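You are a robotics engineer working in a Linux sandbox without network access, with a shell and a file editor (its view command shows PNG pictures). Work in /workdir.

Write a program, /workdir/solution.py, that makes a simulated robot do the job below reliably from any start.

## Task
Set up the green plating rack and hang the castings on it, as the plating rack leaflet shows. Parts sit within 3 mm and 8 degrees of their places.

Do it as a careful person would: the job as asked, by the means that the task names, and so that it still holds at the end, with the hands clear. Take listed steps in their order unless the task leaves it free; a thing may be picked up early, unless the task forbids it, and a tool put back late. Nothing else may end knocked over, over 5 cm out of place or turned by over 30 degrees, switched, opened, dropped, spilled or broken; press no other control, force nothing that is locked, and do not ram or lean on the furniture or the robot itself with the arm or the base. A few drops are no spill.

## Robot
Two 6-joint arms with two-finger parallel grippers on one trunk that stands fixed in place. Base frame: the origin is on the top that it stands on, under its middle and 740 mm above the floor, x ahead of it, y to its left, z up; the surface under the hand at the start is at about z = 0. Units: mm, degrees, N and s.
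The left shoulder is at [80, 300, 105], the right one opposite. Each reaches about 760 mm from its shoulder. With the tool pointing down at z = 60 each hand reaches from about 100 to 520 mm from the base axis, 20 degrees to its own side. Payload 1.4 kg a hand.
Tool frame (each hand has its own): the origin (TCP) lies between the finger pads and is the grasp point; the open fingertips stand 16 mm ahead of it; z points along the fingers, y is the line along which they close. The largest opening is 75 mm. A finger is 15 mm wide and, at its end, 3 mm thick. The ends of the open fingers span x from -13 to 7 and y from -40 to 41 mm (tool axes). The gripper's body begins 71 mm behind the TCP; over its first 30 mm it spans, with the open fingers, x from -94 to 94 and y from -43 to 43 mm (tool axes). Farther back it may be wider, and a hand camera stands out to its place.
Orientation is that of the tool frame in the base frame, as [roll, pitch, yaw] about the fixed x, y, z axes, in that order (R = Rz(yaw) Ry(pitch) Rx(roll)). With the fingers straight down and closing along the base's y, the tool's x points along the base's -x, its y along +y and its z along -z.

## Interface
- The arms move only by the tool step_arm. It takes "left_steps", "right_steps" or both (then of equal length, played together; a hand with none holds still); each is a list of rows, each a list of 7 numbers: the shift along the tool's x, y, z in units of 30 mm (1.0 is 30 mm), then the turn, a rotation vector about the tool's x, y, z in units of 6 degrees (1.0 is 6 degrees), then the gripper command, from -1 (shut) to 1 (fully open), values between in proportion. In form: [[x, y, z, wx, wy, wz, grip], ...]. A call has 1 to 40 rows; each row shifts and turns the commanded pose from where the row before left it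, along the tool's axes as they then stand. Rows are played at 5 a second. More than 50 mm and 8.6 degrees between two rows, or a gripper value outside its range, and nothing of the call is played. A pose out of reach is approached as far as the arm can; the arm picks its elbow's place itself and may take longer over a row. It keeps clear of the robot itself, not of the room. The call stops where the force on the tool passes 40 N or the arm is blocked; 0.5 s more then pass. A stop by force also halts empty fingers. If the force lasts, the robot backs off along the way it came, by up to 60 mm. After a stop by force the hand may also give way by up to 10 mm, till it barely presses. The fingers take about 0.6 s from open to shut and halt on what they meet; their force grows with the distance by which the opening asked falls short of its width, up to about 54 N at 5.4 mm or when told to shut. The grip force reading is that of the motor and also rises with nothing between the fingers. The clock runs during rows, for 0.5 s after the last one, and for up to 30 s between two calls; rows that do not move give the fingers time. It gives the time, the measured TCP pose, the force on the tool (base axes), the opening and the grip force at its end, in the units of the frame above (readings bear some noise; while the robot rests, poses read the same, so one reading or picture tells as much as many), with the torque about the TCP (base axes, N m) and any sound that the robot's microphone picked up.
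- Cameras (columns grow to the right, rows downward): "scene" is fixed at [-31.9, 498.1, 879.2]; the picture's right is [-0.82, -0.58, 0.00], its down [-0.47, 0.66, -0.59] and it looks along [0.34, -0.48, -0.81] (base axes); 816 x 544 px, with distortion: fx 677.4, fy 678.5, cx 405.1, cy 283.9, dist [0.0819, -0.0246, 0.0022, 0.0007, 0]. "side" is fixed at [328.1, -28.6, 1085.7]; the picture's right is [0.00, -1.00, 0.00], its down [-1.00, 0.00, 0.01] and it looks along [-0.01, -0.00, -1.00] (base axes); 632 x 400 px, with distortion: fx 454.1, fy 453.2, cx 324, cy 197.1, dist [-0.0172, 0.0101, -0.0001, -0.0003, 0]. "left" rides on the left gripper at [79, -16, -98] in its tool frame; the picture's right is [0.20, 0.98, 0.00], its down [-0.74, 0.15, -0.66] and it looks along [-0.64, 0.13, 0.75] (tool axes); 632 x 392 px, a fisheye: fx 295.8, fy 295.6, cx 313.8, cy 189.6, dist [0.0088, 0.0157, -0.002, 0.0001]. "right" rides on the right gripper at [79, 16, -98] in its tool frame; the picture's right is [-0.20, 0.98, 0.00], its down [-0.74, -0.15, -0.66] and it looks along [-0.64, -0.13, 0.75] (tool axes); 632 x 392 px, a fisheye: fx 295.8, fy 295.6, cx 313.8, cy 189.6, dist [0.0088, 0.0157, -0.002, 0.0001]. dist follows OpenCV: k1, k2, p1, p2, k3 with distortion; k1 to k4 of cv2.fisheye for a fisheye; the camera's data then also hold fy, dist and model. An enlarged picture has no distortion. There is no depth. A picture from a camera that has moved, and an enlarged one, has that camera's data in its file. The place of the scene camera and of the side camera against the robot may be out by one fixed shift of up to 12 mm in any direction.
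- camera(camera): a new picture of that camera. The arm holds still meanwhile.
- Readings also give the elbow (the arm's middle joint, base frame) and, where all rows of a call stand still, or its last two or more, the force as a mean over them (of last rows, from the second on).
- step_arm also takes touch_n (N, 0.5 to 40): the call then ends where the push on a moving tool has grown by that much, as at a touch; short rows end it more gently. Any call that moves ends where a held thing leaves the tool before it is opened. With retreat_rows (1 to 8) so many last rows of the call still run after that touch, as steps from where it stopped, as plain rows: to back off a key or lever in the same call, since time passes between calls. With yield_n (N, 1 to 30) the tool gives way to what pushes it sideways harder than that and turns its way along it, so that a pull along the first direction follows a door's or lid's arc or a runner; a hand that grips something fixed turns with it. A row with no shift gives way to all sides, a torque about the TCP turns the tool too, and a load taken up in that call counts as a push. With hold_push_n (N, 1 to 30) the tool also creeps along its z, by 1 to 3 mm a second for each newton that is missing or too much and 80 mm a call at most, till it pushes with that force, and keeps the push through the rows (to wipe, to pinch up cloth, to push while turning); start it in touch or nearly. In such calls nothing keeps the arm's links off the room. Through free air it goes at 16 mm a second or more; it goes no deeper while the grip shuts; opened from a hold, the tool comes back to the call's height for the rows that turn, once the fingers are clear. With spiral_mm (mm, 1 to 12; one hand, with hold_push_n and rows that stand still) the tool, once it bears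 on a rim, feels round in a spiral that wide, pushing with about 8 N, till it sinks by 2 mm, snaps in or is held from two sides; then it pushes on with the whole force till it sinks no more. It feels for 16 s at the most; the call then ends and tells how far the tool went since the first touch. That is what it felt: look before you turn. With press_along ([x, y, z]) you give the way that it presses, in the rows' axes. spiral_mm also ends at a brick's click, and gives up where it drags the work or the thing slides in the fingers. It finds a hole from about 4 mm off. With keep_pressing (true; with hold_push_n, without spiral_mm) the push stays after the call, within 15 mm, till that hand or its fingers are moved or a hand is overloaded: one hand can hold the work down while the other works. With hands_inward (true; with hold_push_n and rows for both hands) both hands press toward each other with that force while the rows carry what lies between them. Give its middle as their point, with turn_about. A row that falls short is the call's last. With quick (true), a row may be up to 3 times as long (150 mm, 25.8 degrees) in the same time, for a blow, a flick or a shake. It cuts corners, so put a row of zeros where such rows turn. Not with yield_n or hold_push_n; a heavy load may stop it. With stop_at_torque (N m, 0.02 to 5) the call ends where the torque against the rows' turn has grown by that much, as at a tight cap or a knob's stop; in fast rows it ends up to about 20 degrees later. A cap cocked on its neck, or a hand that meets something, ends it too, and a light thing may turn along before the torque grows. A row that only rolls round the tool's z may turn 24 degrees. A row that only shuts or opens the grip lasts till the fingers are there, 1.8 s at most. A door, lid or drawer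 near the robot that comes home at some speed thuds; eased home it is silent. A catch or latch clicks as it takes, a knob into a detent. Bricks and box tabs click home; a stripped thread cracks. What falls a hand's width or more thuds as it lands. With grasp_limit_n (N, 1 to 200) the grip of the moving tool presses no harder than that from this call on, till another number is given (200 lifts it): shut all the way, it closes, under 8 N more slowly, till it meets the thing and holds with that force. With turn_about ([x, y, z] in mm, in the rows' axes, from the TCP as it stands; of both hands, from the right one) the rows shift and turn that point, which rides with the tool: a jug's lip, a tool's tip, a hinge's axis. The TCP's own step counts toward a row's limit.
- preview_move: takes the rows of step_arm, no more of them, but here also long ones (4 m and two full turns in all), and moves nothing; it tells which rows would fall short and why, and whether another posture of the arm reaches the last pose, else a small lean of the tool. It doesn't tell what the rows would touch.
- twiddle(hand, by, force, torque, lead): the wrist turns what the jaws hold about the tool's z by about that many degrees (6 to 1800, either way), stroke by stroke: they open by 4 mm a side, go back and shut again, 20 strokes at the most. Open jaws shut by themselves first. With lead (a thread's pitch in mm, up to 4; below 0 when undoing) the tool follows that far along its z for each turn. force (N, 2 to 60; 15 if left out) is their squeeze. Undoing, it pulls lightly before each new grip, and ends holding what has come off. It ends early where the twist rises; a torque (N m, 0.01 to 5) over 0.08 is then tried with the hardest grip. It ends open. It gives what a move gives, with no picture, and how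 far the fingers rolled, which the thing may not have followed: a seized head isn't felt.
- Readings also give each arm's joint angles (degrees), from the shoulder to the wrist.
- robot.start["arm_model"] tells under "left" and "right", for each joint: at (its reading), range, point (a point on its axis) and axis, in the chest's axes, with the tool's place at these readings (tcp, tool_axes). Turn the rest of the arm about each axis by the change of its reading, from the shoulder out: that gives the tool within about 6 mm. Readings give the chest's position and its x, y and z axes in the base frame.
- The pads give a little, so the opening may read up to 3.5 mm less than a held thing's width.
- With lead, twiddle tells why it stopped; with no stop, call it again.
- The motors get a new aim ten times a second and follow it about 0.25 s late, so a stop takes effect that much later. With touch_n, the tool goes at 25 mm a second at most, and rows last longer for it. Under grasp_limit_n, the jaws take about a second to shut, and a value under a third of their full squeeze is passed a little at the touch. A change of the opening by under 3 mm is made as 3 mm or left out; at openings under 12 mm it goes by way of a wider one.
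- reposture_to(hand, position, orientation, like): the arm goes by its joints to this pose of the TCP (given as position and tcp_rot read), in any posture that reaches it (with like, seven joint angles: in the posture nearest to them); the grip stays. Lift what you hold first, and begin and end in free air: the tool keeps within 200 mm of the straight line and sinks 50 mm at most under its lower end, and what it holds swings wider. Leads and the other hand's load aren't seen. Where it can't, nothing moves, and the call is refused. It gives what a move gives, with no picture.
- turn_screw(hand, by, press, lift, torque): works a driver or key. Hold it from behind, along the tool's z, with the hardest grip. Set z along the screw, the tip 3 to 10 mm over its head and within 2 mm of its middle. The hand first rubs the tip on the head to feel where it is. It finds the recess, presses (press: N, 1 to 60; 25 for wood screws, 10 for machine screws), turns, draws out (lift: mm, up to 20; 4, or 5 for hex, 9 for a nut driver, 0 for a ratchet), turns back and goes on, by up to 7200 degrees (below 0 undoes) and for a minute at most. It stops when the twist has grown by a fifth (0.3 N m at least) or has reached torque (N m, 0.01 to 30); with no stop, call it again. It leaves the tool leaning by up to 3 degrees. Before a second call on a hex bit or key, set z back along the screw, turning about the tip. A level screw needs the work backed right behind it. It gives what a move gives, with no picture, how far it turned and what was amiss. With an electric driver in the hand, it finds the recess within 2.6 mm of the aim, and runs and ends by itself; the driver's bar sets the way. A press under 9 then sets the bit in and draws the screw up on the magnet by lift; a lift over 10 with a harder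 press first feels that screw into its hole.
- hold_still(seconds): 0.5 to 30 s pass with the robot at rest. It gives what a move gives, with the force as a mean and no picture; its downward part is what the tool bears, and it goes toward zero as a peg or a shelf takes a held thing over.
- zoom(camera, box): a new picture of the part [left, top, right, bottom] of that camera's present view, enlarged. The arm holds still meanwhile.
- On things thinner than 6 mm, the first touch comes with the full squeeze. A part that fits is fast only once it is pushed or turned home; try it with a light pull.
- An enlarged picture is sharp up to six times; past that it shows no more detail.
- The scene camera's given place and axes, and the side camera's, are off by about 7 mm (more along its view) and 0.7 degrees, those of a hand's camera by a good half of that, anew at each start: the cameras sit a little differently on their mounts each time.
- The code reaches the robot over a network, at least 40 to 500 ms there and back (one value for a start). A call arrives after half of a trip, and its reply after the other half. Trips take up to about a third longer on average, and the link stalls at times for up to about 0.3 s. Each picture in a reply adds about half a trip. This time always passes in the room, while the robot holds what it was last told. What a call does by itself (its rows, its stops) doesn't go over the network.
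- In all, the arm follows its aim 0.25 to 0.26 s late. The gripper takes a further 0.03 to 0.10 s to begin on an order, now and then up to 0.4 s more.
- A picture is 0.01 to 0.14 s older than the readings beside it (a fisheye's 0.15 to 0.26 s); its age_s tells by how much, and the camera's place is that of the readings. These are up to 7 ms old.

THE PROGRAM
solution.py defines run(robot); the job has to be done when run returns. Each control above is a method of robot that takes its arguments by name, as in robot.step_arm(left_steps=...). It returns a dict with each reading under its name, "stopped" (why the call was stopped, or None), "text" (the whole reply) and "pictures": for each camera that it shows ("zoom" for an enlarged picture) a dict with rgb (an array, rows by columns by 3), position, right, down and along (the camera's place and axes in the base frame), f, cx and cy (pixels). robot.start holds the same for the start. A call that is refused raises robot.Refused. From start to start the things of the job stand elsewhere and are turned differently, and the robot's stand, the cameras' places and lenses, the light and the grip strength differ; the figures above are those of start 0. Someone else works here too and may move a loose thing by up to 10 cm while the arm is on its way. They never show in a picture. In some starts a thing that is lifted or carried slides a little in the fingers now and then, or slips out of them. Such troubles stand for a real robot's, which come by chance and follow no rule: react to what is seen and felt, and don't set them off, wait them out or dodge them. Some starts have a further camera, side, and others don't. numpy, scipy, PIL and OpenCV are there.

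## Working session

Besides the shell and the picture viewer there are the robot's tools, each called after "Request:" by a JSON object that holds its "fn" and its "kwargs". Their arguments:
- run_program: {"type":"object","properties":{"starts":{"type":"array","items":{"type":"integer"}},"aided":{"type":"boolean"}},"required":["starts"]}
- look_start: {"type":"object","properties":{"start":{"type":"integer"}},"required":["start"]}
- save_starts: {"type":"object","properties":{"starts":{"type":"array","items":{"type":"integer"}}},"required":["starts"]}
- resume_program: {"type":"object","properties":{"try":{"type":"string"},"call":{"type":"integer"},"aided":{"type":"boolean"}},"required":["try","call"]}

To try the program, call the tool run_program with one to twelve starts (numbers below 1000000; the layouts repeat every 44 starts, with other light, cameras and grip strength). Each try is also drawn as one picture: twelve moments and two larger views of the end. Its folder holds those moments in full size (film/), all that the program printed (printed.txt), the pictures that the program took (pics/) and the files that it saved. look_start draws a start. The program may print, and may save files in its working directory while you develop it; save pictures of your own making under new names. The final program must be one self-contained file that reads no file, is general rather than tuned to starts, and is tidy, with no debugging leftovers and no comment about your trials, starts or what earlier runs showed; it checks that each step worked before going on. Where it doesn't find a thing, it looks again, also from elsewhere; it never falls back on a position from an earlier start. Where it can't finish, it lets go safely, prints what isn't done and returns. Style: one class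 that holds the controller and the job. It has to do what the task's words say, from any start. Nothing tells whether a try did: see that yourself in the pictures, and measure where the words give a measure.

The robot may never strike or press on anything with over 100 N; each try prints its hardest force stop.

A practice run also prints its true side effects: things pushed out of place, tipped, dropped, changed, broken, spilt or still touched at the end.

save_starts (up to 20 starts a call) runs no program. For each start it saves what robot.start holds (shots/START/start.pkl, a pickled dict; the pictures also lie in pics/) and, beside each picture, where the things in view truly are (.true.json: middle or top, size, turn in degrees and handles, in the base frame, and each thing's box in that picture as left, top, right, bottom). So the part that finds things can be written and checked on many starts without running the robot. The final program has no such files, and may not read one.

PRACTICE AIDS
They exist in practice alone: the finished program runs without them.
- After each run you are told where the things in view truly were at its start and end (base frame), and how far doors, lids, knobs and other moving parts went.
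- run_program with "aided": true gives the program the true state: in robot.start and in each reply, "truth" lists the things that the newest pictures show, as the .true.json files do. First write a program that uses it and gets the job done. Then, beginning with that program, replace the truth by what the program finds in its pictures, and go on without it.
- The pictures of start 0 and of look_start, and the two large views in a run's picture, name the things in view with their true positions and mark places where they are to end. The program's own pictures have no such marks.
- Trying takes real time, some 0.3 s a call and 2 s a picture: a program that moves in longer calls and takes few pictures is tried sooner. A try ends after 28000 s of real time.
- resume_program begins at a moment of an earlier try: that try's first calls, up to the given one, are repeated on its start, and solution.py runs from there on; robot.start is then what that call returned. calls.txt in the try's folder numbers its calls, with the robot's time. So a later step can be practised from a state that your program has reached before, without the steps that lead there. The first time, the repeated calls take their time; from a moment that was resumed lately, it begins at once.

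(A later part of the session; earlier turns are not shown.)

View /workdir/m.png

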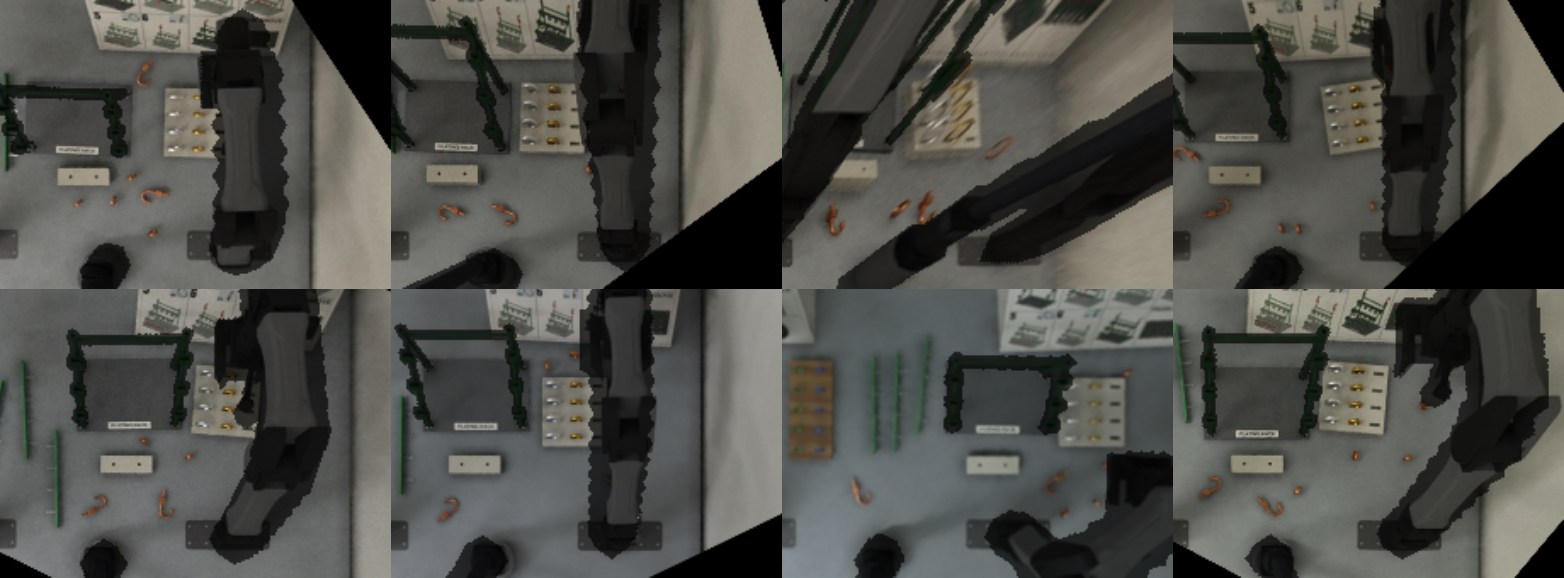

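```bash
cd /workdir && cat > e1.py <<'E'
from ed import *
rep('''def table_and_clutter(view):''','''def tray_guesses(view, hidden, allowed):
    """Level poses on these cells of the map at which the tray covers a light square, if possible with gold on it."""
    at = project(view, MAP_CELLS + [0, 0, 12])
    seen = sample(hidden, at, 1) == 0
    if not (seen & allowed).any():
        return []
    light = sample(tint(view, 'pale'), at)
    light = np.clip(light - np.percentile(light[seen & (norm(MAP_CELLS, axis=-1) < 700)], 35), 0, .3)
    cells = np.mgrid[-33:34, -33:34, 0:1][..., 0].transpose(1, 2, 0) * MAP_CELL

    def mean(image, area, unseen=0.):
        total, weight = cv2.filter2D(np.float32(np.dstack([image * seen, seen])), -1, area / area.sum()).transpose(2, 0, 1)
        return (total + .15 * unseen) / (weight + .15)

    scores = []
    for yaw in range(0, 90, 5):
        x, y, _ = apply(frame(rz=-yaw), cells).transpose(2, 0, 1)
        steps = [mean(light, (abs(out - 64) < 12) & (abs(along) < 76)) - mean(light, (abs(out - 92) < 12) & (abs(along) < 76), .05)
                 for out, along in ((x, y), (-x, y), (y, x), (-y, x))]
        scores.append(np.sum(steps, 0) + np.min(steps, 0))
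    gold = mean(sample(tint(view, 'gold'), at) > .2, norm(cells, axis=-1) < 66)
    best = (np.max(scores, 0) + np.minimum(10 * gold, .2)) * allowed
    peaks = np.argwhere((best == ndimage.maximum_filter(best, 25)) & (best > .2))
    return [frame(*MAP_CELLS[cell], rz=5 * np.argmax(scores, 0)[cell])
            for cell in sorted(map(tuple, peaks), key=lambda cell: -best[cell])[:3]]


def table_and_clutter(view):''')
E
python3 e1.py; cat > tg4.py <<'E'
from v import *
L=pickle.load(open('/tmp/tg.pkl','rb'));o=[]
for n,v,tray,walls in L:
    v=Bag(**v,cache={});t=time.time()
    allowed=((MAP_CELLS[...,:2]@walls[:,:2].T+walls[:,2]).max(-1,initial=-99)<-30)&(norm(MAP_CELLS,axis=-1)<700)&(abs(MAP_CELLS[...,0]-330)<230)
    G=tray_guesses(v,v.hidden,allowed);k=[i for i,p in enumerate(G) if norm((p-tray)[:2,3])<25]
    o.append(f"{n}{v.name[:2]} "+(f"#{k[0]} d{norm((G[k[0]]-tray)[:2,3]):.0f} a{(heading(G[k[0]])-heading(tray)+45)%90-45:.0f}" if k else 'MISS'))
print('; '.join(o),time.time()-t)
E
python3 tg4.py
```

```text
0sc #0 d3 a3; 0si #0 d5 a-2; 1sc #0 d2 a2; 1si #0 d9 a-8; 2sc #0 d3 a2; 2si #0 d4 a2; 3sc #0 d6 a3; 3si #0 d2 a3; 4sc #0 d2 a3; 4si #0 d2 a3; 5sc #0 d5 a1; 5si #0 d12 a1; 6sc #0 d8 a0; 6si #0 d5 a0; 7sc #0 d4 a-2; 7si #0 d8 a-2; 8sc #0 d1 a-1; 8si #0 d1 a-1; 9sc #0 d3 a2; 9si #0 d7 a2; 10sc #0 d4 a3; 10si #0 d0 a-2; 11sc #0 d4 a2; 11si #0 d3 a2; 12sc #0 d1 a0; 12si #0 d1 a0; 13sc #0 d6 a2; 13si #0 d4 a2; 14sc #0 d8 a3; 14si #0 d9 a3; 15sc #0 d3 a0; 15si #0 d7 a0; 16sc #0 d2 a0; 16si #0 d7 a0; 17sc #0 d4 a1; 17si #0 d4 a1; 18sc #0 d3 a-0; 18si #0 d3 a-0; 19sc #0 d4 a0; 19si #0 d4 a0; 20sc #0 d4 a-1; 20si #0 d2 a-1; 21sc #0 d4 a-1; 21si #0 d4 a-1; 22sc #0 d13 a-10; 22si #0 d7 a0; 23sc #0 d6 a0; 23si #1 d6 a0; 24sc #0 d6 a0; 24si #0 d2 a0; 25sc #0 d2 a0; 25si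 #0 d2 a0; 26sc #0 d6 a4; 26si #0 d6 a-1; 27sc #0 d4 a0; 27si #0 d5 a0; 28sc #0 d6 a-3; 28si #0 d6 a2; 29sc #0 d2 a-1; 29si #0 d2 a-1; 30sc #0 d6 a0; 30si #0 d6 a0; 31sc #0 d4 a-0; 31si #0 d4 a-0 1.1548113822937012
```

```bash
cd /workdir && cat > e1.py <<'E'
from ed import *
span('    def tray_guesses(self, wide):','        for kind, slot in TRAY_SLOTS:\n            if self.is_wanted','''    def tray_places(self, wide):
        """Sets of poses to try for the tray: the one in which it was last seen, then those that a wide view suggests."""
        yield from ([tray.pose] for tray in self.loose('tray'))
        allowed = (MAP_CELLS[..., :2] @ self.walls[:, :2].T + self.walls[:, 2] < -30).all(-1)
        allowed &= (norm(MAP_CELLS, axis=-1) < 750) & (MAP_CELLS[..., 0] > 100)
        for guess in tray_guesses(wide, self.masked(wide), allowed):
            yield [guess @ frame(rz=turn) for turn in (0, 90, -7, 83, 7, 97)]

    def find_tray(self, wide):
        """Finds the tray and the hoops that stand in its slots."""
        for guesses in self.tray_places(wide):
            view = self.look_at(wide.name, apply(guesses[0], SHAPES['tray'].hulls[0]), 30)
            found = best_fit(view, SHAPES['tray'], guesses, [4, 4, .7, .2, .2, 3], self.masked(view))
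            if found.count < 90 and len(guesses) == 1:
                return
            if found.count >= 90 and found.score > .75:
                break
        else:
            return
        pose = max(found.pose, found.pose @ frame(rz=180), key=lambda way:
                   sum(support(view, SHAPES[kind], way @ slot, view.hidden) for kind, slot in TRAY_SLOTS)
                   + sum(2 * way[:, 0] @ tray.pose[:, 0] for tray in self.loose('tray')))
        if not self.loose('tray'):
            self.note('tray', pose)
        tray = self.loose('tray')[0]
        if wide.name in self.fixed or norm((pose - tray.pose)[:3, 3]) > 15:
            tray.pose = pose
''')
rep("        if any(tried.kind == 'large hoop' for tried in self.tries):\n","        if self.searched_all or any(tried.kind == 'large hoop' for tried in self.tries):\n")
rep("        self.empty_places = []\n\n    def raise_arm","        self.empty_places, self.searched_all = [], True\n\n    def raise_arm")
rep("        self.in_doubt = True\n        self.overviews = []\n","        self.in_doubt = True\n        self.searched_all = False\n        self.overviews = []\n")
E
python3 e1.py; ./sm.sh 28.13 130 3000; ./w.sh 28.13 172 210 170
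```

```text
[90] -> left [308 284 9.] via (([260., 240., 9.]), 120) 6.8; [103] TOUCH .6 [-.9 -.8 -.6 .1 -.1 .1]; [132] -> left [308 355 9.] via (([305., 320., 9.]), 120) 10.9; [146] TOUCH -1.4 [-1.4 -.3 1.1 .1 -.2 -.]; [186] the ring is not where it was; [206] the ring is not where it was; [266] -> right [307 -247 11.] via (([260., -240., 12.]), 60) 8.9; [280] TOUCH -.7 [-.6 -.2 .6 -.1 -.2 .]; [309] -> right [384 -353 12.] via (([350., -360., 12.]), 0) 8.4; [322] TOUCH -1.7 [.8 -.9 1.5 .1 0 .]; [349] -> left [278 59 12.] via (([260., 160., 12.]), 0) 6.8; [362] TOUCH .7 [-.3 .5 -.7 0 0 -.]; [410] the ring is not where it was; [421] -> left [98 10 12.] via (([170., -40., 12.]), 120) 8.4; [427] the ring is not where it was; [483] no ring can be taken; [493] -> left [98 10 12.] via (([170., -40., 12.]), 120) 11.4; [499] the ring is not where it was; [510] -> right [98 10 12.] via (([170., -80., 12.]), 90) 12.9; [524] TOUCH -1.3 [-1 .2 1.1 0 -.2 -.1]; [744] the hook is not where it was; [784] turn_hook hook; [829] turn_hook hook; [851] not done: a ring is missing from the rack; 

[172] grip 16.0 16.2 TRUE [-.1 1 -.1 0 .]
[173] inspect left bar
[174] fit#104 rack green .96 n628 [.27 -.04 .01 -.01 -.06 -.01]
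[175] fit#105 rack green .95 n434 [.1 .32 -.53 .01 .02 .09]
[175] fit#106 at_rack cbar .77 n151 [.1 -.57 -1.51 1.34 .39 .16]
[175] fit#107 refit cbar .90 n296 [-.47 .1 .7 -.84 -1.19 -.09]
[175] MISS bar [-1.1 .3 .9] [1.5 1.2] yaw -0 TRUE [-.1 1 -.1 0 .]
[175] review
[175] travel left
[177] travel right
[179] fit#108 gauged_view green v78scene .97 n521 [-.14 .55 -.32 -.02 .02 .04]
[180] fit#109 gauged_view green v79side .98 n794 [-.95 1.05 .21 .02 .09 .08]
[180] REVIEW bar [-.2 .9 .4] 1 yaw 0 s0.97 TRUE [-.1 1 -.1 0 .]
[180] REVIEW bar [-.1 .7 .2] 1 yaw -0 s0.97 TRUE [-.1 1 -.1 0 .]
[180] REVIEW bar [-.4 .3 .4] 1 yaw 0 s0.93 TRUE [-.1 1 -.1 0 .]
[180] plan ring
[180] -> left [98 10 12.] grasp [-7 0 9 0 141 .] via False 4.7
[180] pick left ring 
[181] travel left
[184] fit#116 part ring .47 n19 [94.8 10.7 13.2 9.]
[184] fit#117 part ring 1.00 n19 [101 12.6 18 8.9]
[184] CORRECT left [104 11 20.] [-3.3 -2.3 -6.4] [-.5 -.1 -.4]
[184] is [96.0, 10.0, 12.0, -81.0, 0]
[186] fit#118 part ring .00 n0 [100.5 12.5 17.7 8.9]
[186] fit#119 part ring .00 n0 [100.5 12.5 17.7 8.9]
[186] is [96.0, 10.0, 12.0, -81.0, 0]
[186] !! pick the ring is not where it was
[186] PRINT the ring is not where it was
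[186] recover
[187] survey
[187] travel left
[191] fit#120 check_rack frame v82scene .98 n243 [.62 1.42 -.05 .01 -.01 .05]
[191] fit#121 check_rack frame v83side .93 n430 [.38 1.68 .01 -.01 -.01 .03]
[192] fit#122 find_tray tray v84scene .83 n101 [403.5 -193.7 0 -2.1]
[192] fit#123 find_tray medium hoop v84scene .79 n86 [-.54 .24 -.25 0 .01 -.01]
[192] fit#124 find_tray medium hoop v84scene .88 n49 [-.57 .26 -.3 0 .01 -.]
[192] fit#125 find_tray medium hoop v84scene .74 n50 [-.54 .16 -.29 0 0 -.]
[192] fit#126 find_tray medium hoop v84scene .19 n54 [-.27 .26 -.19 0 0 -.]
[192] fit#127 find_tray large hoop v84scene .00 n0 [0 0 0 0 0 .]
[192] fit#128 find_tray large hoop v84scene .00 n0 [0 0 0 0 0 .]
[192] fit#129 find_tray large hoop v84scene .00 n0 [0 0 0 0 0 .]
[192] fit#130 find_tray large hoop v84scene .00 n0 [0 0 0 0 0 .]
[193] fit#131 identify ring v85scene .95 n116 [307.2 -246.7 11.2 144.7]
[193] fit#132 identify hook v85scene .23 n152 [344.1 -253.3 7.3 -120.7]
[194] fit#133 identify ring v86scene .90 n116 [383.5 -353.2 11.7 79.3]
[194] fit#134 identify hook v86scene .16 n146 [373.8 -359.3 6.2 55.6]
[195] fit#135 identify ring v87scene .98 n92 [97.6 10.3 11.6 9.]
[195] fit#136 identify hook v87scene .15 n151 [99.1 8.7 6.5 -160.1]
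[196] fit#137 identify ring v88scene .31 n64 [113.4 121.8 12 90.3]
[196] fit#138 identify hook v88scene .98 n52 [113.7 119.3 6.5 93.3]
[197] fit#139 find_tray tray v89side .99 n193 [403.2 -193.6 0 -2.1]
[197] fit#140 find_tray medium hoop v89side .74 n116 [-.35 .33 -.1 0 -.01 .]
[197] fit#141 find_tray large hoop v89side .80 n128 [-.17 .17 0 0 -.02 -.01]
[197] fit#142 find_tray large hoop v89side .87 n151 [-.12 .11 0 0 -.02 -.01]
[197] fit#143 find_tray large hoop v89side .70 n162 [-.2 .06 -.01 0 -.01 -.01]
[197] fit#144 find_tray large hoop v89side .84 n166 [-.09 .22 -.01 0 -.01 -.]
[198] fit#145 identify ring v90side .97 n190 [278.4 58.5 11.6 67.6]
[198] fit#146 identify hook v90side .14 n156 [275.4 57.4 6.5 71.6]
[199] fit#147 identify ring v91side .35 n124 [117.2 121.3 11.7 87.8]
[199] fit#148 identify hook v91side .97 n161 [113.2 119.1 6.3 94.]
[200] fit#149 identify ring v92side .39 n114 [249.2 -149.9 11.6 47.1]
[200] fit#150 identify hook v92side .99 n158 [246.4 -144.3 6.3 38.1]
[200] plan ring
[200] -> left [98 10 12.] grasp [-7 0 9 0 141 .] via False 10.8
[200] pick left ring 
[201] travel left
[204] fit#151 part ring 1.00 n20 [93.1 9.9 13.1 9.]
[204] CORRECT left [104 11 20.] [4.5 .4 -1.5] [1.1 .1 -.1]
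[204] is [96.0, 10.0, 12.0, -81.0, 0]
[206] fit#152 part ring .00 n0 [94.1 9.9 13 9.1]
[206] fit#153 part ring .00 n0 [94.1 9.9 13 9.1]
[206] is [96.0, 10.0, 12.0, -81.0, 0]
[206] !! pick the ring is not where it was
[206] PRINT the ring is not where it was
[206] recover
[207] survey
[207] travel left
```

```bash
cd /workdir && cat src/p5.py
```

```text
    # ------------------------------------------------------------ planning

    def way_in(self, kind, tool, on_rack):
        """The tool's poses, from far to near, by which it comes to `tool`."""
        if on_rack:
            high = THREADING.get(kind)
            shifts = [(-42, 0, high + 5), (-21, 0, high), (-2, 0, high)] if high else [(-8, 0, 33), (0, 0, 26)]
            shifts = np.array(shifts) @ self.rack.pose[:3, :3].T
        else:
            shifts = np.outer([45, 25, 9], unit(UP - tool[:3, 1] * tool[2, 1]))
        return [frame(*shift) @ tool for shift in shifts] + [tool]

    def best_reach(self, arm, kind, pose, grasp, on_rack, ignored=None):
        """The best tool pose for a grasp on a part at `pose`, with its cost; None if there is no room or reach."""
        others = self.robot_balls([])
        offsets = self.errors[arm.part][:6]
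        tools = pose @ LIKENESSES[kind] @ grasp.pose
        q = angles_for(arm.side, tools) - offsets
        costs = 5 * abs(np.arcsin(np.clip(tools[:, 2, 1], -1, 1))) + norm(q[:, 4:] / [70, 120], axis=1)
        costs += max(0, -arm.side * pose[1, 3] - 100) / 60
        costs[(leeway(q) < .5) | (tools[:, 2, 2] > .1)] = np.inf
        best = None
        for tool, cost in sorted(zip(tools, costs), key=lambda pair: pair[1]):
            if cost >= (best.cost if best else np.inf):
                break
            poses = self.way_in(kind, tool, on_rack)[::-1] + [tool @ frame(z=-BACK_OFF)] * on_rack
            path = angles_for(arm.side, np.array(poses))
            path += self.solve(arm, tool) - path[0]
            spare, room, doubtful = leeway(path).min(), 2.5, False
            if spare < 1:
                continue
            cramped = arm.body_room - min(self.body_gap(arm, angles) for angles in path[[0, -1]])
            cost += max(0, 9 - spare) / 3 + max(0, 65 - path[0, 2]) / 8 + max(0, cramped + 20) / 8
            if cramped > 25 or best and cost >= best.cost:
                continue
            for at, angles in zip(poses, path):
                balls = self.body_balls(arm, angles, at, grasp.width + SPARE_OPENING[on_rack])
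                room = self.gap(balls, others, [ignored], room)
                doubtful |= self.clutter_gap(balls, True) < 0
                if room < -1.5 and (on_rack or room < -7 or self.gap(balls * [1, 1, 1, .8], others, [ignored], 0.) < -1.5):
                    break
            else:
                if on_rack and kind in RADIUS:  # it may sit deeper in the fingers than planned
                    deeper = frame(*self.rack.pose[:3, :3] @ [3, 0, 5]) @ tool
                    cost += 2 - 2 * gap_to(SHAPES['frame'], self.rack.pose, self.body_balls(arm, path[0], deeper, grasp.width + 4), 1.)
                cost += (2.5 - room) / 2 + 4 * doubtful + TIGHT * ((room < 0 or spare < 3 or cramped > 0) + 1. * (room < -1.5))
                if not best or cost < best.cost:
                    best = Bag(tool=tool, cost=cost)
        return best

    def best_turn(self, seat, yaw):
        """The best arm and grasp for turning a hook that stands in its socket by `yaw` off its heading."""
        options = []
        for arm, grasp in itertools.product(self.arms, TURNING_GRASPS):
            reaches = list(itertools.takewhile(bool, (
                self.best_reach(arm, 'hook', self.rack.pose @ seat.pose @ frame(rz=angle), grasp, True, seat.thing)
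                for angle in (yaw, yaw / 2, 0))))
            if len(reaches) == 3:
                options.append(Bag(arm=arm, grasp=grasp, cost=grasp.cost + max(reach.cost for reach in reaches)))
        return cheapest(options)

    def best_seating(self, arm, seat, grasp):
        """How a part held so goes into its seat.  A hook may go in askew if it can be turned afterwards."""
        for yaw in sorted(range(-120, 121, 10), key=abs) if seat.kind == 'hook' else [0]:
            reach = self.best_reach(arm, seat.kind, self.rack.pose @ seat.aim @ frame(rz=yaw), grasp, True, arm.held)
            if reach and (yaw == 0 or self.best_turn(seat, yaw)):
                reach.cost += abs(yaw) / 30 + 2 * (yaw != 0)
                return reach
        return None

    def free_places(self, thing):
        """Poses on the bare table at which a part could be set down, or a casting fall over, nearest first."""
        points, others = SHAPES[thing.kind].balls[:, :3], np.vstack([MAST, FEET])
        points = np.vstack([points, RADIUS.get(thing.kind, 0) * CORNERS * [1.5, .5, 0]])
        rests = resting(thing.kind)
        now = 1 if thing.kind == 'hook' else int(np.argmax([rest[2, :3] @ thing.pose[2, :3] for rest in rests]))
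        spots = np.mgrid[170:490:45., -400:410:40.].reshape(2, -1).T
        for spot in sorted(spots, key=lambda spot: norm(spot - thing.pose[:2, 3])):
            for number, yaw in itertools.product({0, now}, range(0, 360, 30)):
                pose = frame(*spot, rz=yaw) @ rests[number]
                around = np.c_[apply(pose, points)[:, :2], np.full((len(points), 2), 20)]
                if self.open_table[map_cells(around)].all() and self.gap(around, others, [thing], 0.) >= 0:
                    yield pose

    def tries_with(self, arm, grasp, pose):
        return sum(.5 + (tried.arm is arm and tried.grasp is grasp) for tried in self.tries if norm(tried.at - pose[:3, 3]) < 15)

    def plan(self, seat):
        """Which part to take for a seat, with which arm and grasp, and where to set it down first if need be."""
        kind = seat.kind
        finals = [(arm, grasp, reach.cost) for arm, grasp in itertools.product(self.arms, GRASPS[kind])
                  if (reach := self.best_seating(arm, seat, grasp))]

        def picks(thing, pose, choices):
            return [Bag(arm=arm, grasp=grasp, thing=thing, via=None,
                        cost=cost + grasp.cost + reach.cost + pose[0, 3] / 100 + 4 * self.tries_with(arm, grasp, pose))
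                    for arm, grasp, cost in choices if (reach := self.best_reach(arm, kind, pose, grasp, False, thing))]

        options = [pick for thing in self.loose(kind) for pick in picks(thing, thing.pose, finals)]
        if not finals or any(pick.cost < TIGHT for pick in options):
            return cheapest(options)
        for thing in self.loose(kind):
            shifts = itertools.product(self.arms, SHIFTING_GRASPS[kind], [0])
            firsts = sorted(picks(thing, thing.pose, shifts), key=lambda pick: pick.cost)[:16]
            found = 0
            for pose in self.free_places(thing) if firsts else ():
                first, down = next(((pick, reach) for pick in firsts if (
                    reach := self.best_reach(pick.arm, kind, pose, pick.grasp, False, thing))), (None, None))
                if first:
                    second = cheapest(picks(thing, pose, finals))
                    onward = second.cost if second else 4 * TIGHT - min(150, norm((pose - thing.pose)[:3, 3])) / 20
                    options.append(Bag(**{**vars(first), 'via': pose, 'cost': (first.cost + down.cost) / 2 + onward}))
                    found += (onward < TIGHT) + bool(second) / 2
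                if found > 15:
                    break
            if any(pick.cost < .7 * TIGHT for pick in options):
                break
        return cheapest(options)

    # ------------------------------------------------------------ taking and placing

    def sight_part(self, arm, thing, near, first):
        """Measures a part anew, around the point `near`, with a hand's camera; tells whether it is still there."""
        shape, is_bar, doubt = CLOSE_UPS[thing.kind], thing.kind == 'bar', 4. if first else 1.5
        points = apply(thing.pose, shape.balls[:, :3])
        view = self.look_at(arm.name, points[norm(points - near, axis=1) < 75], (5 + 4 * doubt) * (1 + is_bar), 3)
        hidden, ray = self.masked_for(view, thing), unit(near - view.pose[:3, 3])
        turns = {'bar': [.4, .4, doubt / 2], 'hook': [1, 1, 2 * doubt]}.get(thing.kind, [.2] * 3)
        guesses = [frame(*depth * doubt * ray) @ thing.pose for depth in (0, -2, 2)]
        found = likeliest((best_fit(view, shape, guesses[:count], sigmas, hidden) for count, sigmas in (
            (1, [doubt, doubt, doubt / 2, *turns]), (3, [2 * doubt, 2 * doubt, doubt, 1, 1, 2 * doubt]))), shape.colour)
        if not found or abs((found.pose - thing.pose)[:3, 3]).max() > doubt * (2 + 4 * found.score) \
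                or first and is_bar and not bar_ends_show(view, found.pose, hidden):
            return False
        in_hand = inv(self.tool_pose(arm)) @ found.pose
        if first:
            self.correct_arm(arm, apply(found.pose @ inv(thing.pose), near), near)
        thing.pose = self.tool_pose(arm) @ in_hand
        return True

    @staticmethod
    def holds_well(arm):
        return -3.5 < arm.opening - arm.width < 2

    def sight_held(self, arm, view=None):
        """Measures how the part lies between the fingers, allowing for its having tipped there."""
        kind, tool = arm.held.kind, self.tool_pose(arm)
        if not self.holds_well(arm):
            raise Setback(f'the {arm.name} hand has lost the {kind}')
        points = apply(arm.hold, SHAPES[kind].balls[:, :3])
        view = view or self.look_at(arm.name, apply(tool, points[points[:, 0] > -45]), 10, 3)
        self.carry_along()
        hidden = self.masked_for(view, arm.held)

        def tipped(tip, turns):
            guess = frame(z=12, ry=tip) @ frame(z=-12) @ arm.hold
            return fit(view, CLOSE_UPS[kind], tool @ guess, spread([2.5, .5, 2.5, *turns], inv(guess) @ frame(z=12)), hidden)

        askew = 3 if kind in RADIUS else .5
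        ways = [(0, [.15] * 3)] * (kind in RADIUS) + [(tip, [askew, 5, askew]) for tip in sorted(range(-75, 76, 15), key=abs)]
        found = likeliest(itertools.starmap(tipped, ways), SHAPES[kind].colour)
        if not found:
            raise Setback(f'the {kind} has shifted in the {arm.name} hand')
        arm.hold = inv(tool) @ found.pose
        self.carry_along()
        return found

    def watch(self, arm, thing, tool):
        """Stands the idle arm where its camera will see from the side a part that `arm` brings to the rack."""
        idle, goal, shape = self.other(arm), self.solve(arm, tool), SHAPES[thing.kind]
        if arm.held:
            thing.pose = tool @ arm.hold
        middle = thing.pose[:3, 3]
        busy_ray = unit(middle - (tool @ arm.mount)[:3, 3])
        others = self.room_for(arm, tool)

        def promise(q):
            camera = self.tool_pose(idle, q) @ idle.mount
            seen = apply(inv(camera), middle)
            framed = seen[2] > 0 and (abs(seen[:2] / seen[2] - [0, -.2]) < [.6, .25]).all()
            return framed * norm(np.cross(busy_ray, unit(middle - camera[:3, 3])))

        def merit(q):
            posed = self.tool_pose(idle, q)
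            balls = self.body_balls(idle, q, posed, idle.opening)
            if balls[:, 2].min() < 95 or self.gap(balls, others, [thing], 20., True) < 20:
                return -1.
            view = Bag(name=idle.name, rgb=np.zeros((200, 200)), f=500., centre=np.zeros(2), pose=posed @ idle.mount)
            view.centre = 100 - project(view, middle)
            view.hidden = self.robot_mask(view, [(idle, q, posed), (arm, goal, tool)])
            shown, whole = (len(outline(view, shape, thing.pose, hidden)[0])
                            for hidden in (self.masked_for(view, thing), 0 * view.hidden))
            return promise(q) * shown / max(1, whole)

        best, best_merit = idle.q, merit(idle.q) if promise(idle.q) else 0.
        if best_merit < .18:
            around = np.random.default_rng(0).uniform([-35, -3, -25, -35, -35, -100], [35, 45, 25, 3, 35, 100], (3000, 6))
            postures = (q for q in PARKED + [self.idle_swing(idle) + 12 * idle.side, 0, 0, 0, 0, 0] + around
                        if promise(q) > .5)
            merits = ((q, value) for q in postures if (value := merit(q)) >= 0)
            best = max([(best, best_merit + .05), *itertools.islice(merits, 20)], key=lambda pair: pair[1])[0]
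        self.carry_along()
        if best is not idle.q:
            self.travel(idle, best)

    def sight_at_rack(self, arm, thing, free=False):
        """Measures a part against the rack: across its line of sight with this hand, and along it with the other."""
        shape = CLOSE_UPS[thing.kind]
        self.carry_along()
        try:
            side_view = self.sight_rack(self.other(arm), thing.pose[:3, 3])
            side_pose = inv(self.rack.pose) @ side_view.pose
        except Setback:
            side_view = None
        view = self.sight_rack(arm)
        expected = thing.pose
        if arm.held:
            found = self.sight_held(arm, view)
        else:
            ways = [[1.5] * 3 + [.15] * 3] * (thing.kind in RADIUS) + [[far] * 3 + SEAT_PLAY[thing.kind] for far in (1.5, 5)]
            found = likeliest((fit(view, shape, thing.pose, spread(way), self.masked_for(view, thing)) for way in ways),
                              shape.colour)
        if not found:
            return False
        if thing.kind in RADIUS and not free:  # it may have tipped on its prong, so its size tells little
            ray = unit((found.pose - view.pose)[:3, 3])
            found.pose = frame(*ray * (ray @ (expected - found.pose)[:3, 3])) @ found.pose
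        if side_view:
            side_view.pose = self.rack.pose @ side_pose
            side_view.hidden = self.robot_mask(side_view)
            found = self.refit(side_view, shape, thing, found, view)
        thing.on_rack = inv(self.rack.pose) @ found.pose
        if arm.held:
            arm.hold = inv(self.tool_pose(arm)) @ found.pose
        self.carry_along()
        return True

    def refit(self, view, shape, thing, found, first_view):
        """Improves a fit, chiefly along the line of sight of the view that it came from."""
        camera = apply(inv(found.pose), first_view.pose[:3, 3])
        spot = np.array([0, 60 * np.sign(camera[1]) * (thing.kind == 'bar'), 0])
        ray = unit(spot - camera)
        turns = [.15] * 3 if thing.kind in RADIUS else [.4 * play for play in SEAT_PLAY[thing.kind]]
        cov = found.cov + spread([.35] * 3 + turns, frame(*spot))
        cov[:3, :3] += 3 ** 2 * np.outer(ray, ray)
        better = fit(view, shape, found.pose, cov, self.masked_for(view, thing), (7, 5, 4, 3, 3))
        return better if better.score > GOOD_SCORE[shape.colour] else found

    def pick(self, arm, thing, grasp):
        """Closes a hand on a part, looking at it twice on the way."""
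        on_rack = thing.seat is not None
        reach = self.best_reach(arm, thing.kind, thing.pose, grasp, on_rack, thing)
        if not reach:
            raise Setback(f'no room to take the {thing.kind}')
        self.make_way(arm, reach.tool)
        self.get_in_step(arm, afresh=True)
        grip = inv(thing.pose) @ reach.tool
        self.travel(arm, self.solve(arm, self.way_in(thing.kind, reach.tool, on_rack)[0]), grasp.width + SPARE_OPENING[on_rack])
< truncated lines 259-332 >
...) @ hold, lowest) for share in np.linspace(1, 0, 6)]
        swing = [frame(*ends[-1] - end) @ target for end in ends if ends[-1][2] - end[2] > 10] + [frame(z=10) @ target]
        self.make_way(arm, target)
        self.travel(arm, self.solve(arm, frame(z=25 / len(swing)) @ swing[0]))
        arm.way_out = [frame(z=35) @ target]
        self.glide(arm, swing, free=False)
        self.settle(arm, swing[-1], frame(*(swing[-1] @ hold)[:3, 3]), [5, 5, 8, 1.5, 1.5, 5], False)
        if self.touch_down(arm, target) > 12:
            self.open_table[map_cells(apply(target @ hold, SHAPES[thing.kind].balls[:, :3]))] = False
            raise Setback(f'something is in the way of the {thing.kind}')
        self.drive(arm, [arm.q + self.errors[arm.part][12:18] * arm.play], 3., free=False)  # eases the pressure
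        self.in_doubt |= hold is not arm.hold
        arm.hold = hold
        self.let_go(arm)
        thing.pose = frame(*(thing.pose - target @ hold)[:2, 3]) @ target @ hold
        self.set_aside.append((thing.kind, thing.pose))

    def bring(self, arm, place, tolerance=None, about=np.eye(4), look=False, pace=6., free=True):
        """Brings the held part to a pose in the rack's frame, with a fresh look if asked; tells whether it got there."""
        self.glide(arm, [self.rack.pose @ place @ inv(arm.hold)], pace, free)
        if norm(self.held_miss(arm, place, inv(arm.hold))[:3]) > 7:
            return False
        if look:
            self.sight_at_rack(arm, arm.held, free)
        if not tolerance:
            return True
        point = self.rack.pose @ frame(*(place @ about)[:3, 3])
        self.settle(arm, self.rack.pose @ place @ inv(arm.hold), point, tolerance, free)
        return (abs(self.held_miss(arm, place, about)) < np.add(tolerance, 1.3)).all()

    def held_miss(self, arm, place, about=np.eye(4)):
        """How far the held part's point `about` is from where it would be at `place`, in the rack's axes."""
        point = self.rack.pose @ frame(*(place @ about)[:3, 3])
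        return twist(inv(point) @ self.tool_pose(arm) @ arm.hold @ inv(self.rack.pose @ place) @ point)

    def lay_bar(self, arm, place):
        """Dips the bar's near end into its pocket, slides it to the pocket's end wall, and lowers the far end."""
        end = np.sign(inv(arm.hold)[1, 3])
        corner = frame(0, end * 115.5, -9)

        def tilted(along, up, tilt):
            return place @ corner @ frame(0, end * along, up, rx=-end * tilt) @ inv(corner)

        return (self.bring(arm, tilted(-5.5, 23, 3), look=True)
                and self.bring(arm, tilted(-5.5, 18.5, 3), [.6, 2, 1.8, .8, 2, .5], corner)
                and self.bring(arm, tilted(-5, 9, 3), [.8, 3, 2.5, .8, 2, .4], frame(y=-end * 60), free=False)
                and self.bring(arm, tilted(2, 8, 3), pace=3., free=False)
                and self.bring(arm, tilted(1.5, 0, 0), pace=3., look=True, free=False)
                and abs(self.held_miss(arm, place)[2:4]) @ [1, 2] < 9)

    def hang_casting(self, arm, place):
        """Threads the casting over the prong's lip and lowers it on to the prong."""
        high = THREADING[arm.held.kind]
        if not (self.bring(arm, frame(-21, 0, high) @ place, [4, 1.8, 1.8, 4, 3, 3])
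                and self.bring(arm, frame(-2, 0, high) @ place, [2, 2, 3, 4, 2.5, 2], look=True)):
            return False
        self.bring(arm, frame(-.3, .5, 5) @ place, [.6, 1.2, 2, 4, 2.5, 2], look=True, pace=3., free=False)
        if self.held_miss(arm, place)[0] > -5:
            self.bring(arm, frame(-.3, .5, 1.3) @ place, [1, 1.5, 1.3, 4, 2.5, 2], pace=3., free=False)
        return (abs(self.held_miss(arm, place)[:3]) < [5, 4, 4]).all()

    def plant_hook(self, arm, place):
        """Lowers the hook's stem into the socket, aiming anew whenever it lands on the rim."""
        tip = frame(z=-24)
        dips = (self.bring(arm, frame(z=20.5) @ place, [.5, .5, 2, 1, 1, 3], tip, look=True)
                and self.bring(arm, frame(z=9) @ place, [1, 1, 3, 1, 1, 3], tip, pace=3., free=False) for _ in range(4))
        return (self.bring(arm, frame(z=26) @ place, [1, 1, 3, 1, 1, 3], tip, look=True) and any(dips)
                and self.bring(arm, frame(z=-1) @ place, pace=3., look=True, free=False)
                and (abs(self.held_miss(arm, place)) < [3, 3, 6, 7, 7, 15]).all())

    def seat_part(self, arm, seat):
        """Carries the held part to its seat, puts it in and lets go."""
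        thing = arm.held
        put = {'bar': self.lay_bar, 'hook': self.plant_hook}.get(seat.kind, self.hang_casting)
        for _ in range(5):
            reach = self.best_seating(arm, seat, Bag(pose=inv(arm.hold), width=arm.width))
            if not reach:
                break
            place = inv(self.rack.pose) @ reach.tool @ arm.hold
            way = self.way_in(seat.kind, reach.tool, True)
            self.make_way(arm, reach.tool)
            self.travel(arm, self.solve(arm, way[0]))
            self.watch(arm, thing, way[-2])
            self.sight_held(arm, self.sight_rack(arm))
            target = self.rack.pose @ place @ inv(arm.hold)
            if abs(twist(inv(reach.tool) @ target)).max() > 7:
                continue
            arm.way_out = self.way_in(seat.kind, target, True)[-2::-1]
            if put(arm, place):
                thing.seat, seat.thing, thing.on_rack = seat, thing, place
                self.let_go(arm)
                return
            self.back_out(arm)
        raise Setback(f'the {seat.kind} does not go into its seat')

    def seat_miss(self, seat):
        """How far, in mm and in degrees, a seat's part was last seen from its place."""
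        off = inv(seat.pose) @ seat.thing.on_rack
        angle = np.degrees(np.arccos(min(1, abs(off[0, 0])))) if seat.kind in RADIUS else norm(twist(off)[3:])
        return norm(off[:3, 3]), angle

    def inspect(self, arm, seat):
        """Checks with the hands' cameras that a part has stayed in its seat."""
        if not self.sight_at_rack(arm, seat.thing):
            self.forget(seat.thing)
            raise Setback(f'the {seat.kind} has not stayed in its seat')
        if seat.kind in RADIUS:
            seat.thing.on_rack = seat.pose

    def remeasure(self, thing, views):
        """The pose of a part on the rack that suits all these views best.  A casting may be anywhere on its prong."""
        shape, masks = SHAPES[thing.kind], [self.masked_for(view, thing) for view in views]
        guesses, results = [thing.on_rack], []
        if thing.kind in RADIUS:
            guesses = [thing.seat.pose @ frame(x, .6, rz=yaw) for x in np.linspace(-6, 6, 9) for yaw in (0, -14, 14)]
        for guess in guesses:
            known = Bag(pose=self.rack.pose @ guess, cov=spread([1, .6, .3, *SEAT_PLAY[thing.kind]]))
            hits = count = 0
            for view, hidden in zip(views, masks):
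                found = fit(view, shape, known.pose, known.cov, hidden, (5, 4, 3, 3), known.pose)
                known = found if found.count > 25 and found.score > GOOD_SCORE[shape.colour] else known
                hits, count = hits + found.score * found.count, count + found.count
            results.append(Bag(pose=known.pose, score=hits / (count + 10), count=count))
        for view, hidden in zip(views, masks):
            if shape.colour == 'silver' and view.name in self.backdrops:  # the label's letters also fit a silver outline
                new = changes(view, self.backdrops[view.name])
                for found in results:
                    found.score += (filled(view, shape, found.pose, hidden, new) - .37) / len(views)
        return max(zip(results, guesses), key=lambda pair: pair[0].score - abs(twist(inv(thing.seat.pose) @ pair[1])).sum() / 200)[0]

    def uncover_rack(self, arm):
        """Parks an arm where it hides the fewest seats from the fixed cameras."""
        rays = np.vstack([np.linspace(camera[:3, 3], apply(self.rack.pose, seat.pose[:3, 3]), 40)
                          for camera in self.fixed.values() for seat in self.seats])

        def hides(q):
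            balls = self.body_balls(arm, q, self.tool_pose(arm, q), 0, 0)
            return (cdist(rays, balls[:, :3]) < balls[:, 3] + 20).reshape(len(rays) // 40, -1).any(1).sum()

        postures = [PARKED + [swing, lean, -lean, 0, 0, 0] for swing in range(-105, 106, 15) for lean in (0, 30)]
        self.stand_by(arm, sorted(postures, key=lambda q: hides(q) + abs(q[0] - self.idle_swing(arm)) / 40 + q[1] / 15))

    def review(self):
        """Measures all that is on the rack with the fixed cameras, which see best how far along its prong a casting is."""
        for arm in self.arms:
            self.uncover_rack(arm)
        views = [view for name in self.fixed if (view := self.gauged_view(name))]
        for thing in [seat.thing for seat in self.seats if seat.thing]:
            found = self.remeasure(thing, views)
            if found.score > (.55 if SHAPES[thing.kind].colour == 'silver' else .3):
                thing.on_rack = inv(self.rack.pose) @ found.pose
            elif found.count > 40:
                print(f'a {thing.kind} has left its seat')
                self.forget(thing)
        if not self.seated('large hoop'):
            self.backdrops = {view.name: view for view in views}
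        self.carry_along()

    def turn_hook(self, seat):
        """Takes a hook that stands in its socket by the collar, and turns its curl to the back."""
        yaw = heading(seat.thing.on_rack)
        turn = self.best_turn(seat, yaw)
        if not turn:
            raise Setback('no room to turn the hook')
        arm = turn.arm
        self.pick(arm, seat.thing, turn.grasp)
        tool = self.tool_pose(arm)
        axis = frame(*(tool @ arm.hold)[:3, 3])
        yaw = heading(inv(self.rack.pose) @ tool @ arm.hold)
        self.glide(arm, [axis @ frame(rz=-angle) @ inv(axis) @ tool for angle in np.linspace(0, yaw, 8)[1:]], 10., free=False)
        self.bring(arm, frame(z=-.5) @ seat.pose, [2, 2, 1.5, 3, 3, 1.2], free=False)
        self.let_go(arm)
        self.inspect(arm, seat)

    def take_hold(self, seat):
        """Closes the handier hand on a part that is on the rack, and gives that arm."""
        choice = cheapest([Bag(arm=arm, grasp=grasp, cost=grasp.cost + reach.cost)
                           for arm, grasp in itertools.product(self.arms, GRASPS[seat.kind])
                           if (reach := self.best_reach(arm, seat.kind, seat.thing.pose, grasp, True, seat.thing))])
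        if not choice:
            raise Setback(f'no room to put the {seat.kind} right')
        self.pick(choice.arm, seat.thing, choice.grasp)
        return choice.arm

    def shift_casting(self, seat):
        """Moves a casting along its prong, and turns it square."""
        arm = self.take_hold(seat)
        self.bring(arm, frame(z=4) @ seat.thing.on_rack, pace=3., free=False)
        self.bring(arm, frame(0, .5, 4) @ seat.aim, [.5, 1.2, 2, 4, 1.5, 1.5], pace=3.)
        self.bring(arm, frame(0, .5, 1.3) @ seat.aim, [1, 1.5, 1.3, 4, 2.5, 2], pace=3., free=False)
        self.let_go(arm)
        self.inspect(arm, seat)

    def take_out(self, seat):
        """Takes a part that does not sit well off the rack again."""
        arm = self.take_hold(seat)
        arm.held.seat = seat.thing = None
        arm.way_out = self.way_in(seat.kind, self.tool_pose(arm), True)[-2::-1]
        self.back_out(arm)
        self.sight_held(arm)

    # ------------------------------------------------------------ the job

    def is_done(self, seat, limits=(2.2, 5.5)):
        return bool(seat.thing) and (np.array(self.seat_miss(seat)) < limits).all()

    def needs_work(self, seat):
        blocked = seat.base and not seat.base.thing or any(other.thing and other.base is seat for other in self.seats)
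        return not self.is_done(seat) and not blocked and seat.attempts < ATTEMPTS

    def fetch(self, seat):
        """Takes up a part for a seat, or moves one to where it can be taken up the right way."""
        plan = not self.in_doubt and self.plan(seat)
        if not plan:
            self.survey()
            plan = self.plan(seat)
        if not plan:
            seat.attempts += 3
            raise Setback(f'no {seat.kind} can be taken')
        self.tries.append(Bag(kind=seat.kind, arm=plan.arm, grasp=plan.grasp, at=plan.thing.pose[:3, 3]))
        self.pick(plan.arm, plan.thing, plan.grasp)
        self.lift(plan.arm)
        if plan.via is not None:
            self.set_down(plan.arm, [plan.via])

    def work_on(self, seat):
        if any(arm.held for arm in self.arms):
            raise Setback('a hand is not free')
        if seat.thing:
            {'bar': self.take_out, 'hook': self.turn_hook}.get(seat.kind, self.shift_casting)(seat)
        else:
            self.fetch(seat)
        for arm in self.arms:
            if arm.held:
                self.seat_part(arm, seat)
                self.inspect(arm, seat)

    def free_hand(self, arm):
        """Brings a hand clear and empty."""
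        if arm.held and arm.held.seat:
            self.let_go(arm)
        if arm.held and not self.holds_well(arm):
            self.forget(arm.held)
            arm.held = None
            self.set_grip(arm, arm.width + SPARE_OPENING[True])
        self.back_out(arm)
        if arm.held:
            self.set_down(arm, self.free_places(arm.held))

    def attempt(self, step, *arguments, tries=1):
        """Runs a step, again after a setback if there are tries left, and tells whether it came through."""
        for _ in range(tries):
            try:
                step(*arguments)
                return True
            except (Setback, self.robot.Refused) as setback:
                print(setback)
        return False

    def complete(self, seats):
        """Works on these seats, and checks them, till none needs any more."""
        while any(self.needs_work(seat) for seat in seats):
            for seat in seats:
                while self.needs_work(seat):
                    seat.attempts += 1
                    if not self.attempt(self.work_on, seat):
                        self.recover()
                        if seat.thing:
                            break
            self.attempt(self.review, tries=2)

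    def recover(self):
        self.in_doubt = True
        for arm in self.arms:
            self.attempt(self.free_hand, arm, tries=4)

    def run(self):
        for arm in self.arms:
            self.attempt(self.raise_arm, arm)
        if self.attempt(self.get_ready, tries=3):
            for step in range(len(PARTS)):
                self.complete([seat for seat in self.seats if seat.kind in PARTS[:step + 1]])
        for seat in self.seats:
            if not self.is_done(seat, (3, 8)):
                print(f'not done: a {seat.kind} is', 'not quite in its place' if seat.thing else 'missing from the rack')


def run(robot):
    PlatingRackJob(robot).run()
```

```bash
cd /workdir && sed -n 258,333p src/p5.py; ./w.sh 28.13 404 428 170 | grep -v "identify\|find_tray\|travel\|check_rack"; ./w.sh 28.13 493 524 150 | grep -v "identify\|find_tray\|travel\|check_rack"; python3 v.py r28.13 s320 116 117 118 151 152
```

```text
        self.travel(arm, self.solve(arm, self.way_in(thing.kind, reach.tool, on_rack)[0]), grasp.width + SPARE_OPENING[on_rack])
        arm.way_out = [self.tool_pose(arm)]
        for first, part in ((True, slice(1, -1)), (False, slice(-1, None))):
            if on_rack:
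                self.sight_rack(arm)
            elif not self.sight_part(arm, thing, reach.tool[:3, 3], first):
                self.empty_places.append(thing.pose[:3, 3])
                self.forget(thing)
                raise Setback(f'the {thing.kind} is not where it was')
            self.glide(arm, self.way_in(thing.kind, thing.pose @ grip, on_rack)[part], 7.)
        target = thing.pose @ grip
        if norm((self.tool_pose(arm) - target)[:3, 3]) > 6:
            self.in_doubt = True
            raise Setback(f'something is in the way to the {thing.kind}')
        self.settle(arm, target, target @ frame(z=12), [1.2, 1.8, 1.2, 2.5, 3, 2.5])
        hold = inv(self.tool_pose(arm)) @ thing.pose
        self.set_grip(arm, 0)
        arm.held, arm.width = thing, grasp.width
        arm.hold = arm.first_hold = frame(*(hold - inv(grip))[:3] @ grip[:, 3] * [1, 0, 1]) @ inv(grip)
        if not self.holds_well(arm):
            raise Setback(f'the fingers missed the {thing.kind}')

    def lift(self, arm):
        tool = self.tool_pose(arm)
        heights = [height for height in (20, 45) if leeway(self.solve(arm, frame(z=height) @ tool)) > 0]
        self.glide(arm, [frame(z=max(heights, default=10)) @ tool], 10., free=False)
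        arm.way_out = []
        if arm.held.kind not in RADIUS or not self.holds_well(arm):
            self.sight_held(arm)

    def let_go(self, arm):
        self.carry_along()
        thing, arm.held = arm.held, None
        thing.on_rack = inv(self.rack.pose) @ thing.pose
        self.set_grip(arm, arm.width + SPARE_OPENING[bool(thing.seat)])
        arm.way_out = [self.tool_pose(arm) @ frame(z=-BACK_OFF)]
        if thing.seat and thing.kind in RADIUS:  # it rolls to the middle of its prong, and the fingers follow it there
            aside = np.clip((inv(self.rack.pose) @ thing.pose - thing.seat.pose)[1, 3], -4, 4)
            follow = frame(*self.rack.pose[:3, :3] @ [-1.5, .6 - aside, 0]) @ self.tool_pose(arm)
            arm.way_out = [follow @ frame(z=-back) for back in (1.5, BACK_OFF)]
        self.back_out(arm)

    def back_out(self, arm):
        """Leaves the way it came.  A held part is first raised on the spot, so that it catches on nothing."""
        poses, arm.way_out = [pose for pose in arm.way_out if leeway(self.solve(arm, pose)) > 0], []
        if poses and arm.held:
            tool = self.tool_pose(arm)
            raised = frame(z=max(0, (poses.pop(0) - tool)[2, 3])) @ tool
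            self.glide(arm, [raised], 5., free=False)
            self.settle(arm, raised, frame(*raised[:3, 3]), [4, 3, 2.5, 5, 5, 5], False)
        if poses:
            self.glide(arm, poses, 10., free=False)

    def touch_down(self, arm, target):
        """Lowers the tool through `target` until it stays behind its command; gives how high above it that is."""
        for height in (2, -3, -8, -13):
            self.glide(arm, [frame(z=height) @ target], 3., free=False)
            reached = self.tool_pose(arm)[2, 3] - target[2, 3]
            if reached > height + 3:
                break
        return reached

    def set_down(self, arm, places):
        """Sets the held part on the table, at the handiest of these places; one that has tipped is swung down."""
        thing, places = arm.held, list(places)
        for hold in [arm.hold, arm.first_hold] + [inv(grasp.pose) for grasp in GRASPS[thing.kind] if thing.kind in RADIUS]:
            grasp = Bag(pose=inv(hold), width=arm.width)
            reaches = (self.best_reach(arm, thing.kind, pose, grasp, False, thing) for pose in places)
            if reach := cheapest(itertools.islice(filter(None, reaches), 15)):
                break
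        else:
            raise Setback(f'no room to set the {thing.kind} down')
        target, tip = reach.tool, twist(arm.hold @ inv(hold)) * (thing.kind not in RADIUS)
        lowest = min(SHAPES[thing.kind].balls[:, :3], key=lambda point: apply(target @ arm.hold, point)[2])
        ends = [apply(target @ frame(*share * tip) @ hold, lowest) for share in np.linspace(1, 0, 6)]
        swing = [frame(*ends[-1] - end) @ target for end in ends if ends[-1][2] - end[2] > 10] + [frame(z=10) @ target]
[404] plan ring
[404] -> left [98 10 12.] grasp [-7 0 9 0 141 .] via False 16.8
[404] pick left ring 
[408] fit#297 part ring 1.00 n32 [96.2 10.2 13.3 9.]
[408] CORRECT left [104 11 20.] [1.4 .1 -1.6] [.1 0 -.]
[408] is [96.0, 10.0, 12.0, -81.0, 0]
[410] fit#298 part ring .00 n0 [96.4 10.2 13.2 9.]
[410] fit#299 part ring .00 n0 [96.4 10.2 13.2 9.]
[410] is [96.0, 10.0, 12.0, -81.0, 0]
[410] !! pick the ring is not where it was
[410] PRINT the ring is not where it was
[410] recover
[411] survey
[421] plan ring
[421] -> left [98 10 12.] grasp [-5 0 10 0 148 .] via (array([170., -40., 12.]), 120) 8.4
[421] pick left ring 
[425] fit#325 part ring .91 n78 [98.1 9.4 13.8 -171.1]
[425] CORRECT left [103 11 21.] [-.5 .9 -2.2] [0 .1 -.]
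[425] is [96.0, 10.0, 12.0, -81.0, 0]
[427] fit#326 part ring .00 n11 [98.1 9.5 13.8 -171.1]
[427] fit#327 part ring .00 n11 [98.1 9.5 13.8 -171.1]
[427] is [96.0, 10.0, 12.0, -81.0, 0]
[427] !! pick the ring is not where it was
[427] PRINT the ring is not where it was
[427] recover
[428] survey
[493] plan ring
[493] -> left [98 10 12.] grasp [-5 0 10 0 148 .] via (array([170., -40., 12.]), 120) 11.4
[493] pick left ring 
[497] fit#410 part ring .92 n76 [97.9 9.6 13.7 8.9]
[497] CORRECT left [103 11 21.] [-.3 .7 -2.1] [0 .1 -.]
[497] is [96.0, 10.0, 12.0, -81.0, 0]
[499] fit#411 part ring .00 n10 [97.9 9.7 13.7 8.9]
[499] fit#412 part ring .00 n10 [97.9 9.7 13.7 8.9]
[499] is [96.0, 10.0, 12.0, -81.0, 0]
[499] !! pick the ring is not where it was
[499] PRINT the ring is not where it was
[499] recover
[500] survey
[510] plan ring
[510] -> right [98 10 12.] grasp [3 0 10 0 -165 .] via (array([170., -80., 12.]), 90) 12.9
[510] pick right ring 
[514] fit#438 part ring .93 n96 [97.3 11.8 11.3 9.]
[514] CORRECT right [101 11 22.] [.3 -1.5 .3] [0 -.2 .]
[514] is [96.0, 10.0, 12.0, -81.0, 0]
[516] fit#439 part ring .98 n92 [97.5 11.2 11.4 9.1]
[516] is [96.0, 10.0, 12.0, -81.0, 0]
[517] settle 0 [-.6 -.5 .1 .2 0 .2] -> [-.6 -.5 .1 .2 0 .2] F [-.1, .3, .4]
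[518] grip 0 22.4 
[519] set_down right
[521] settle 0 [.4 0 -1.1 0 .1 .1] -> [.4 0 -1.1 0 .1 .1] F [-.6, -.7, 1.7]
[524] TOUCH -1.3 [-1 .2 1.1 0 -.2 -.1] F [-.2, 2.5, 8.6]
```

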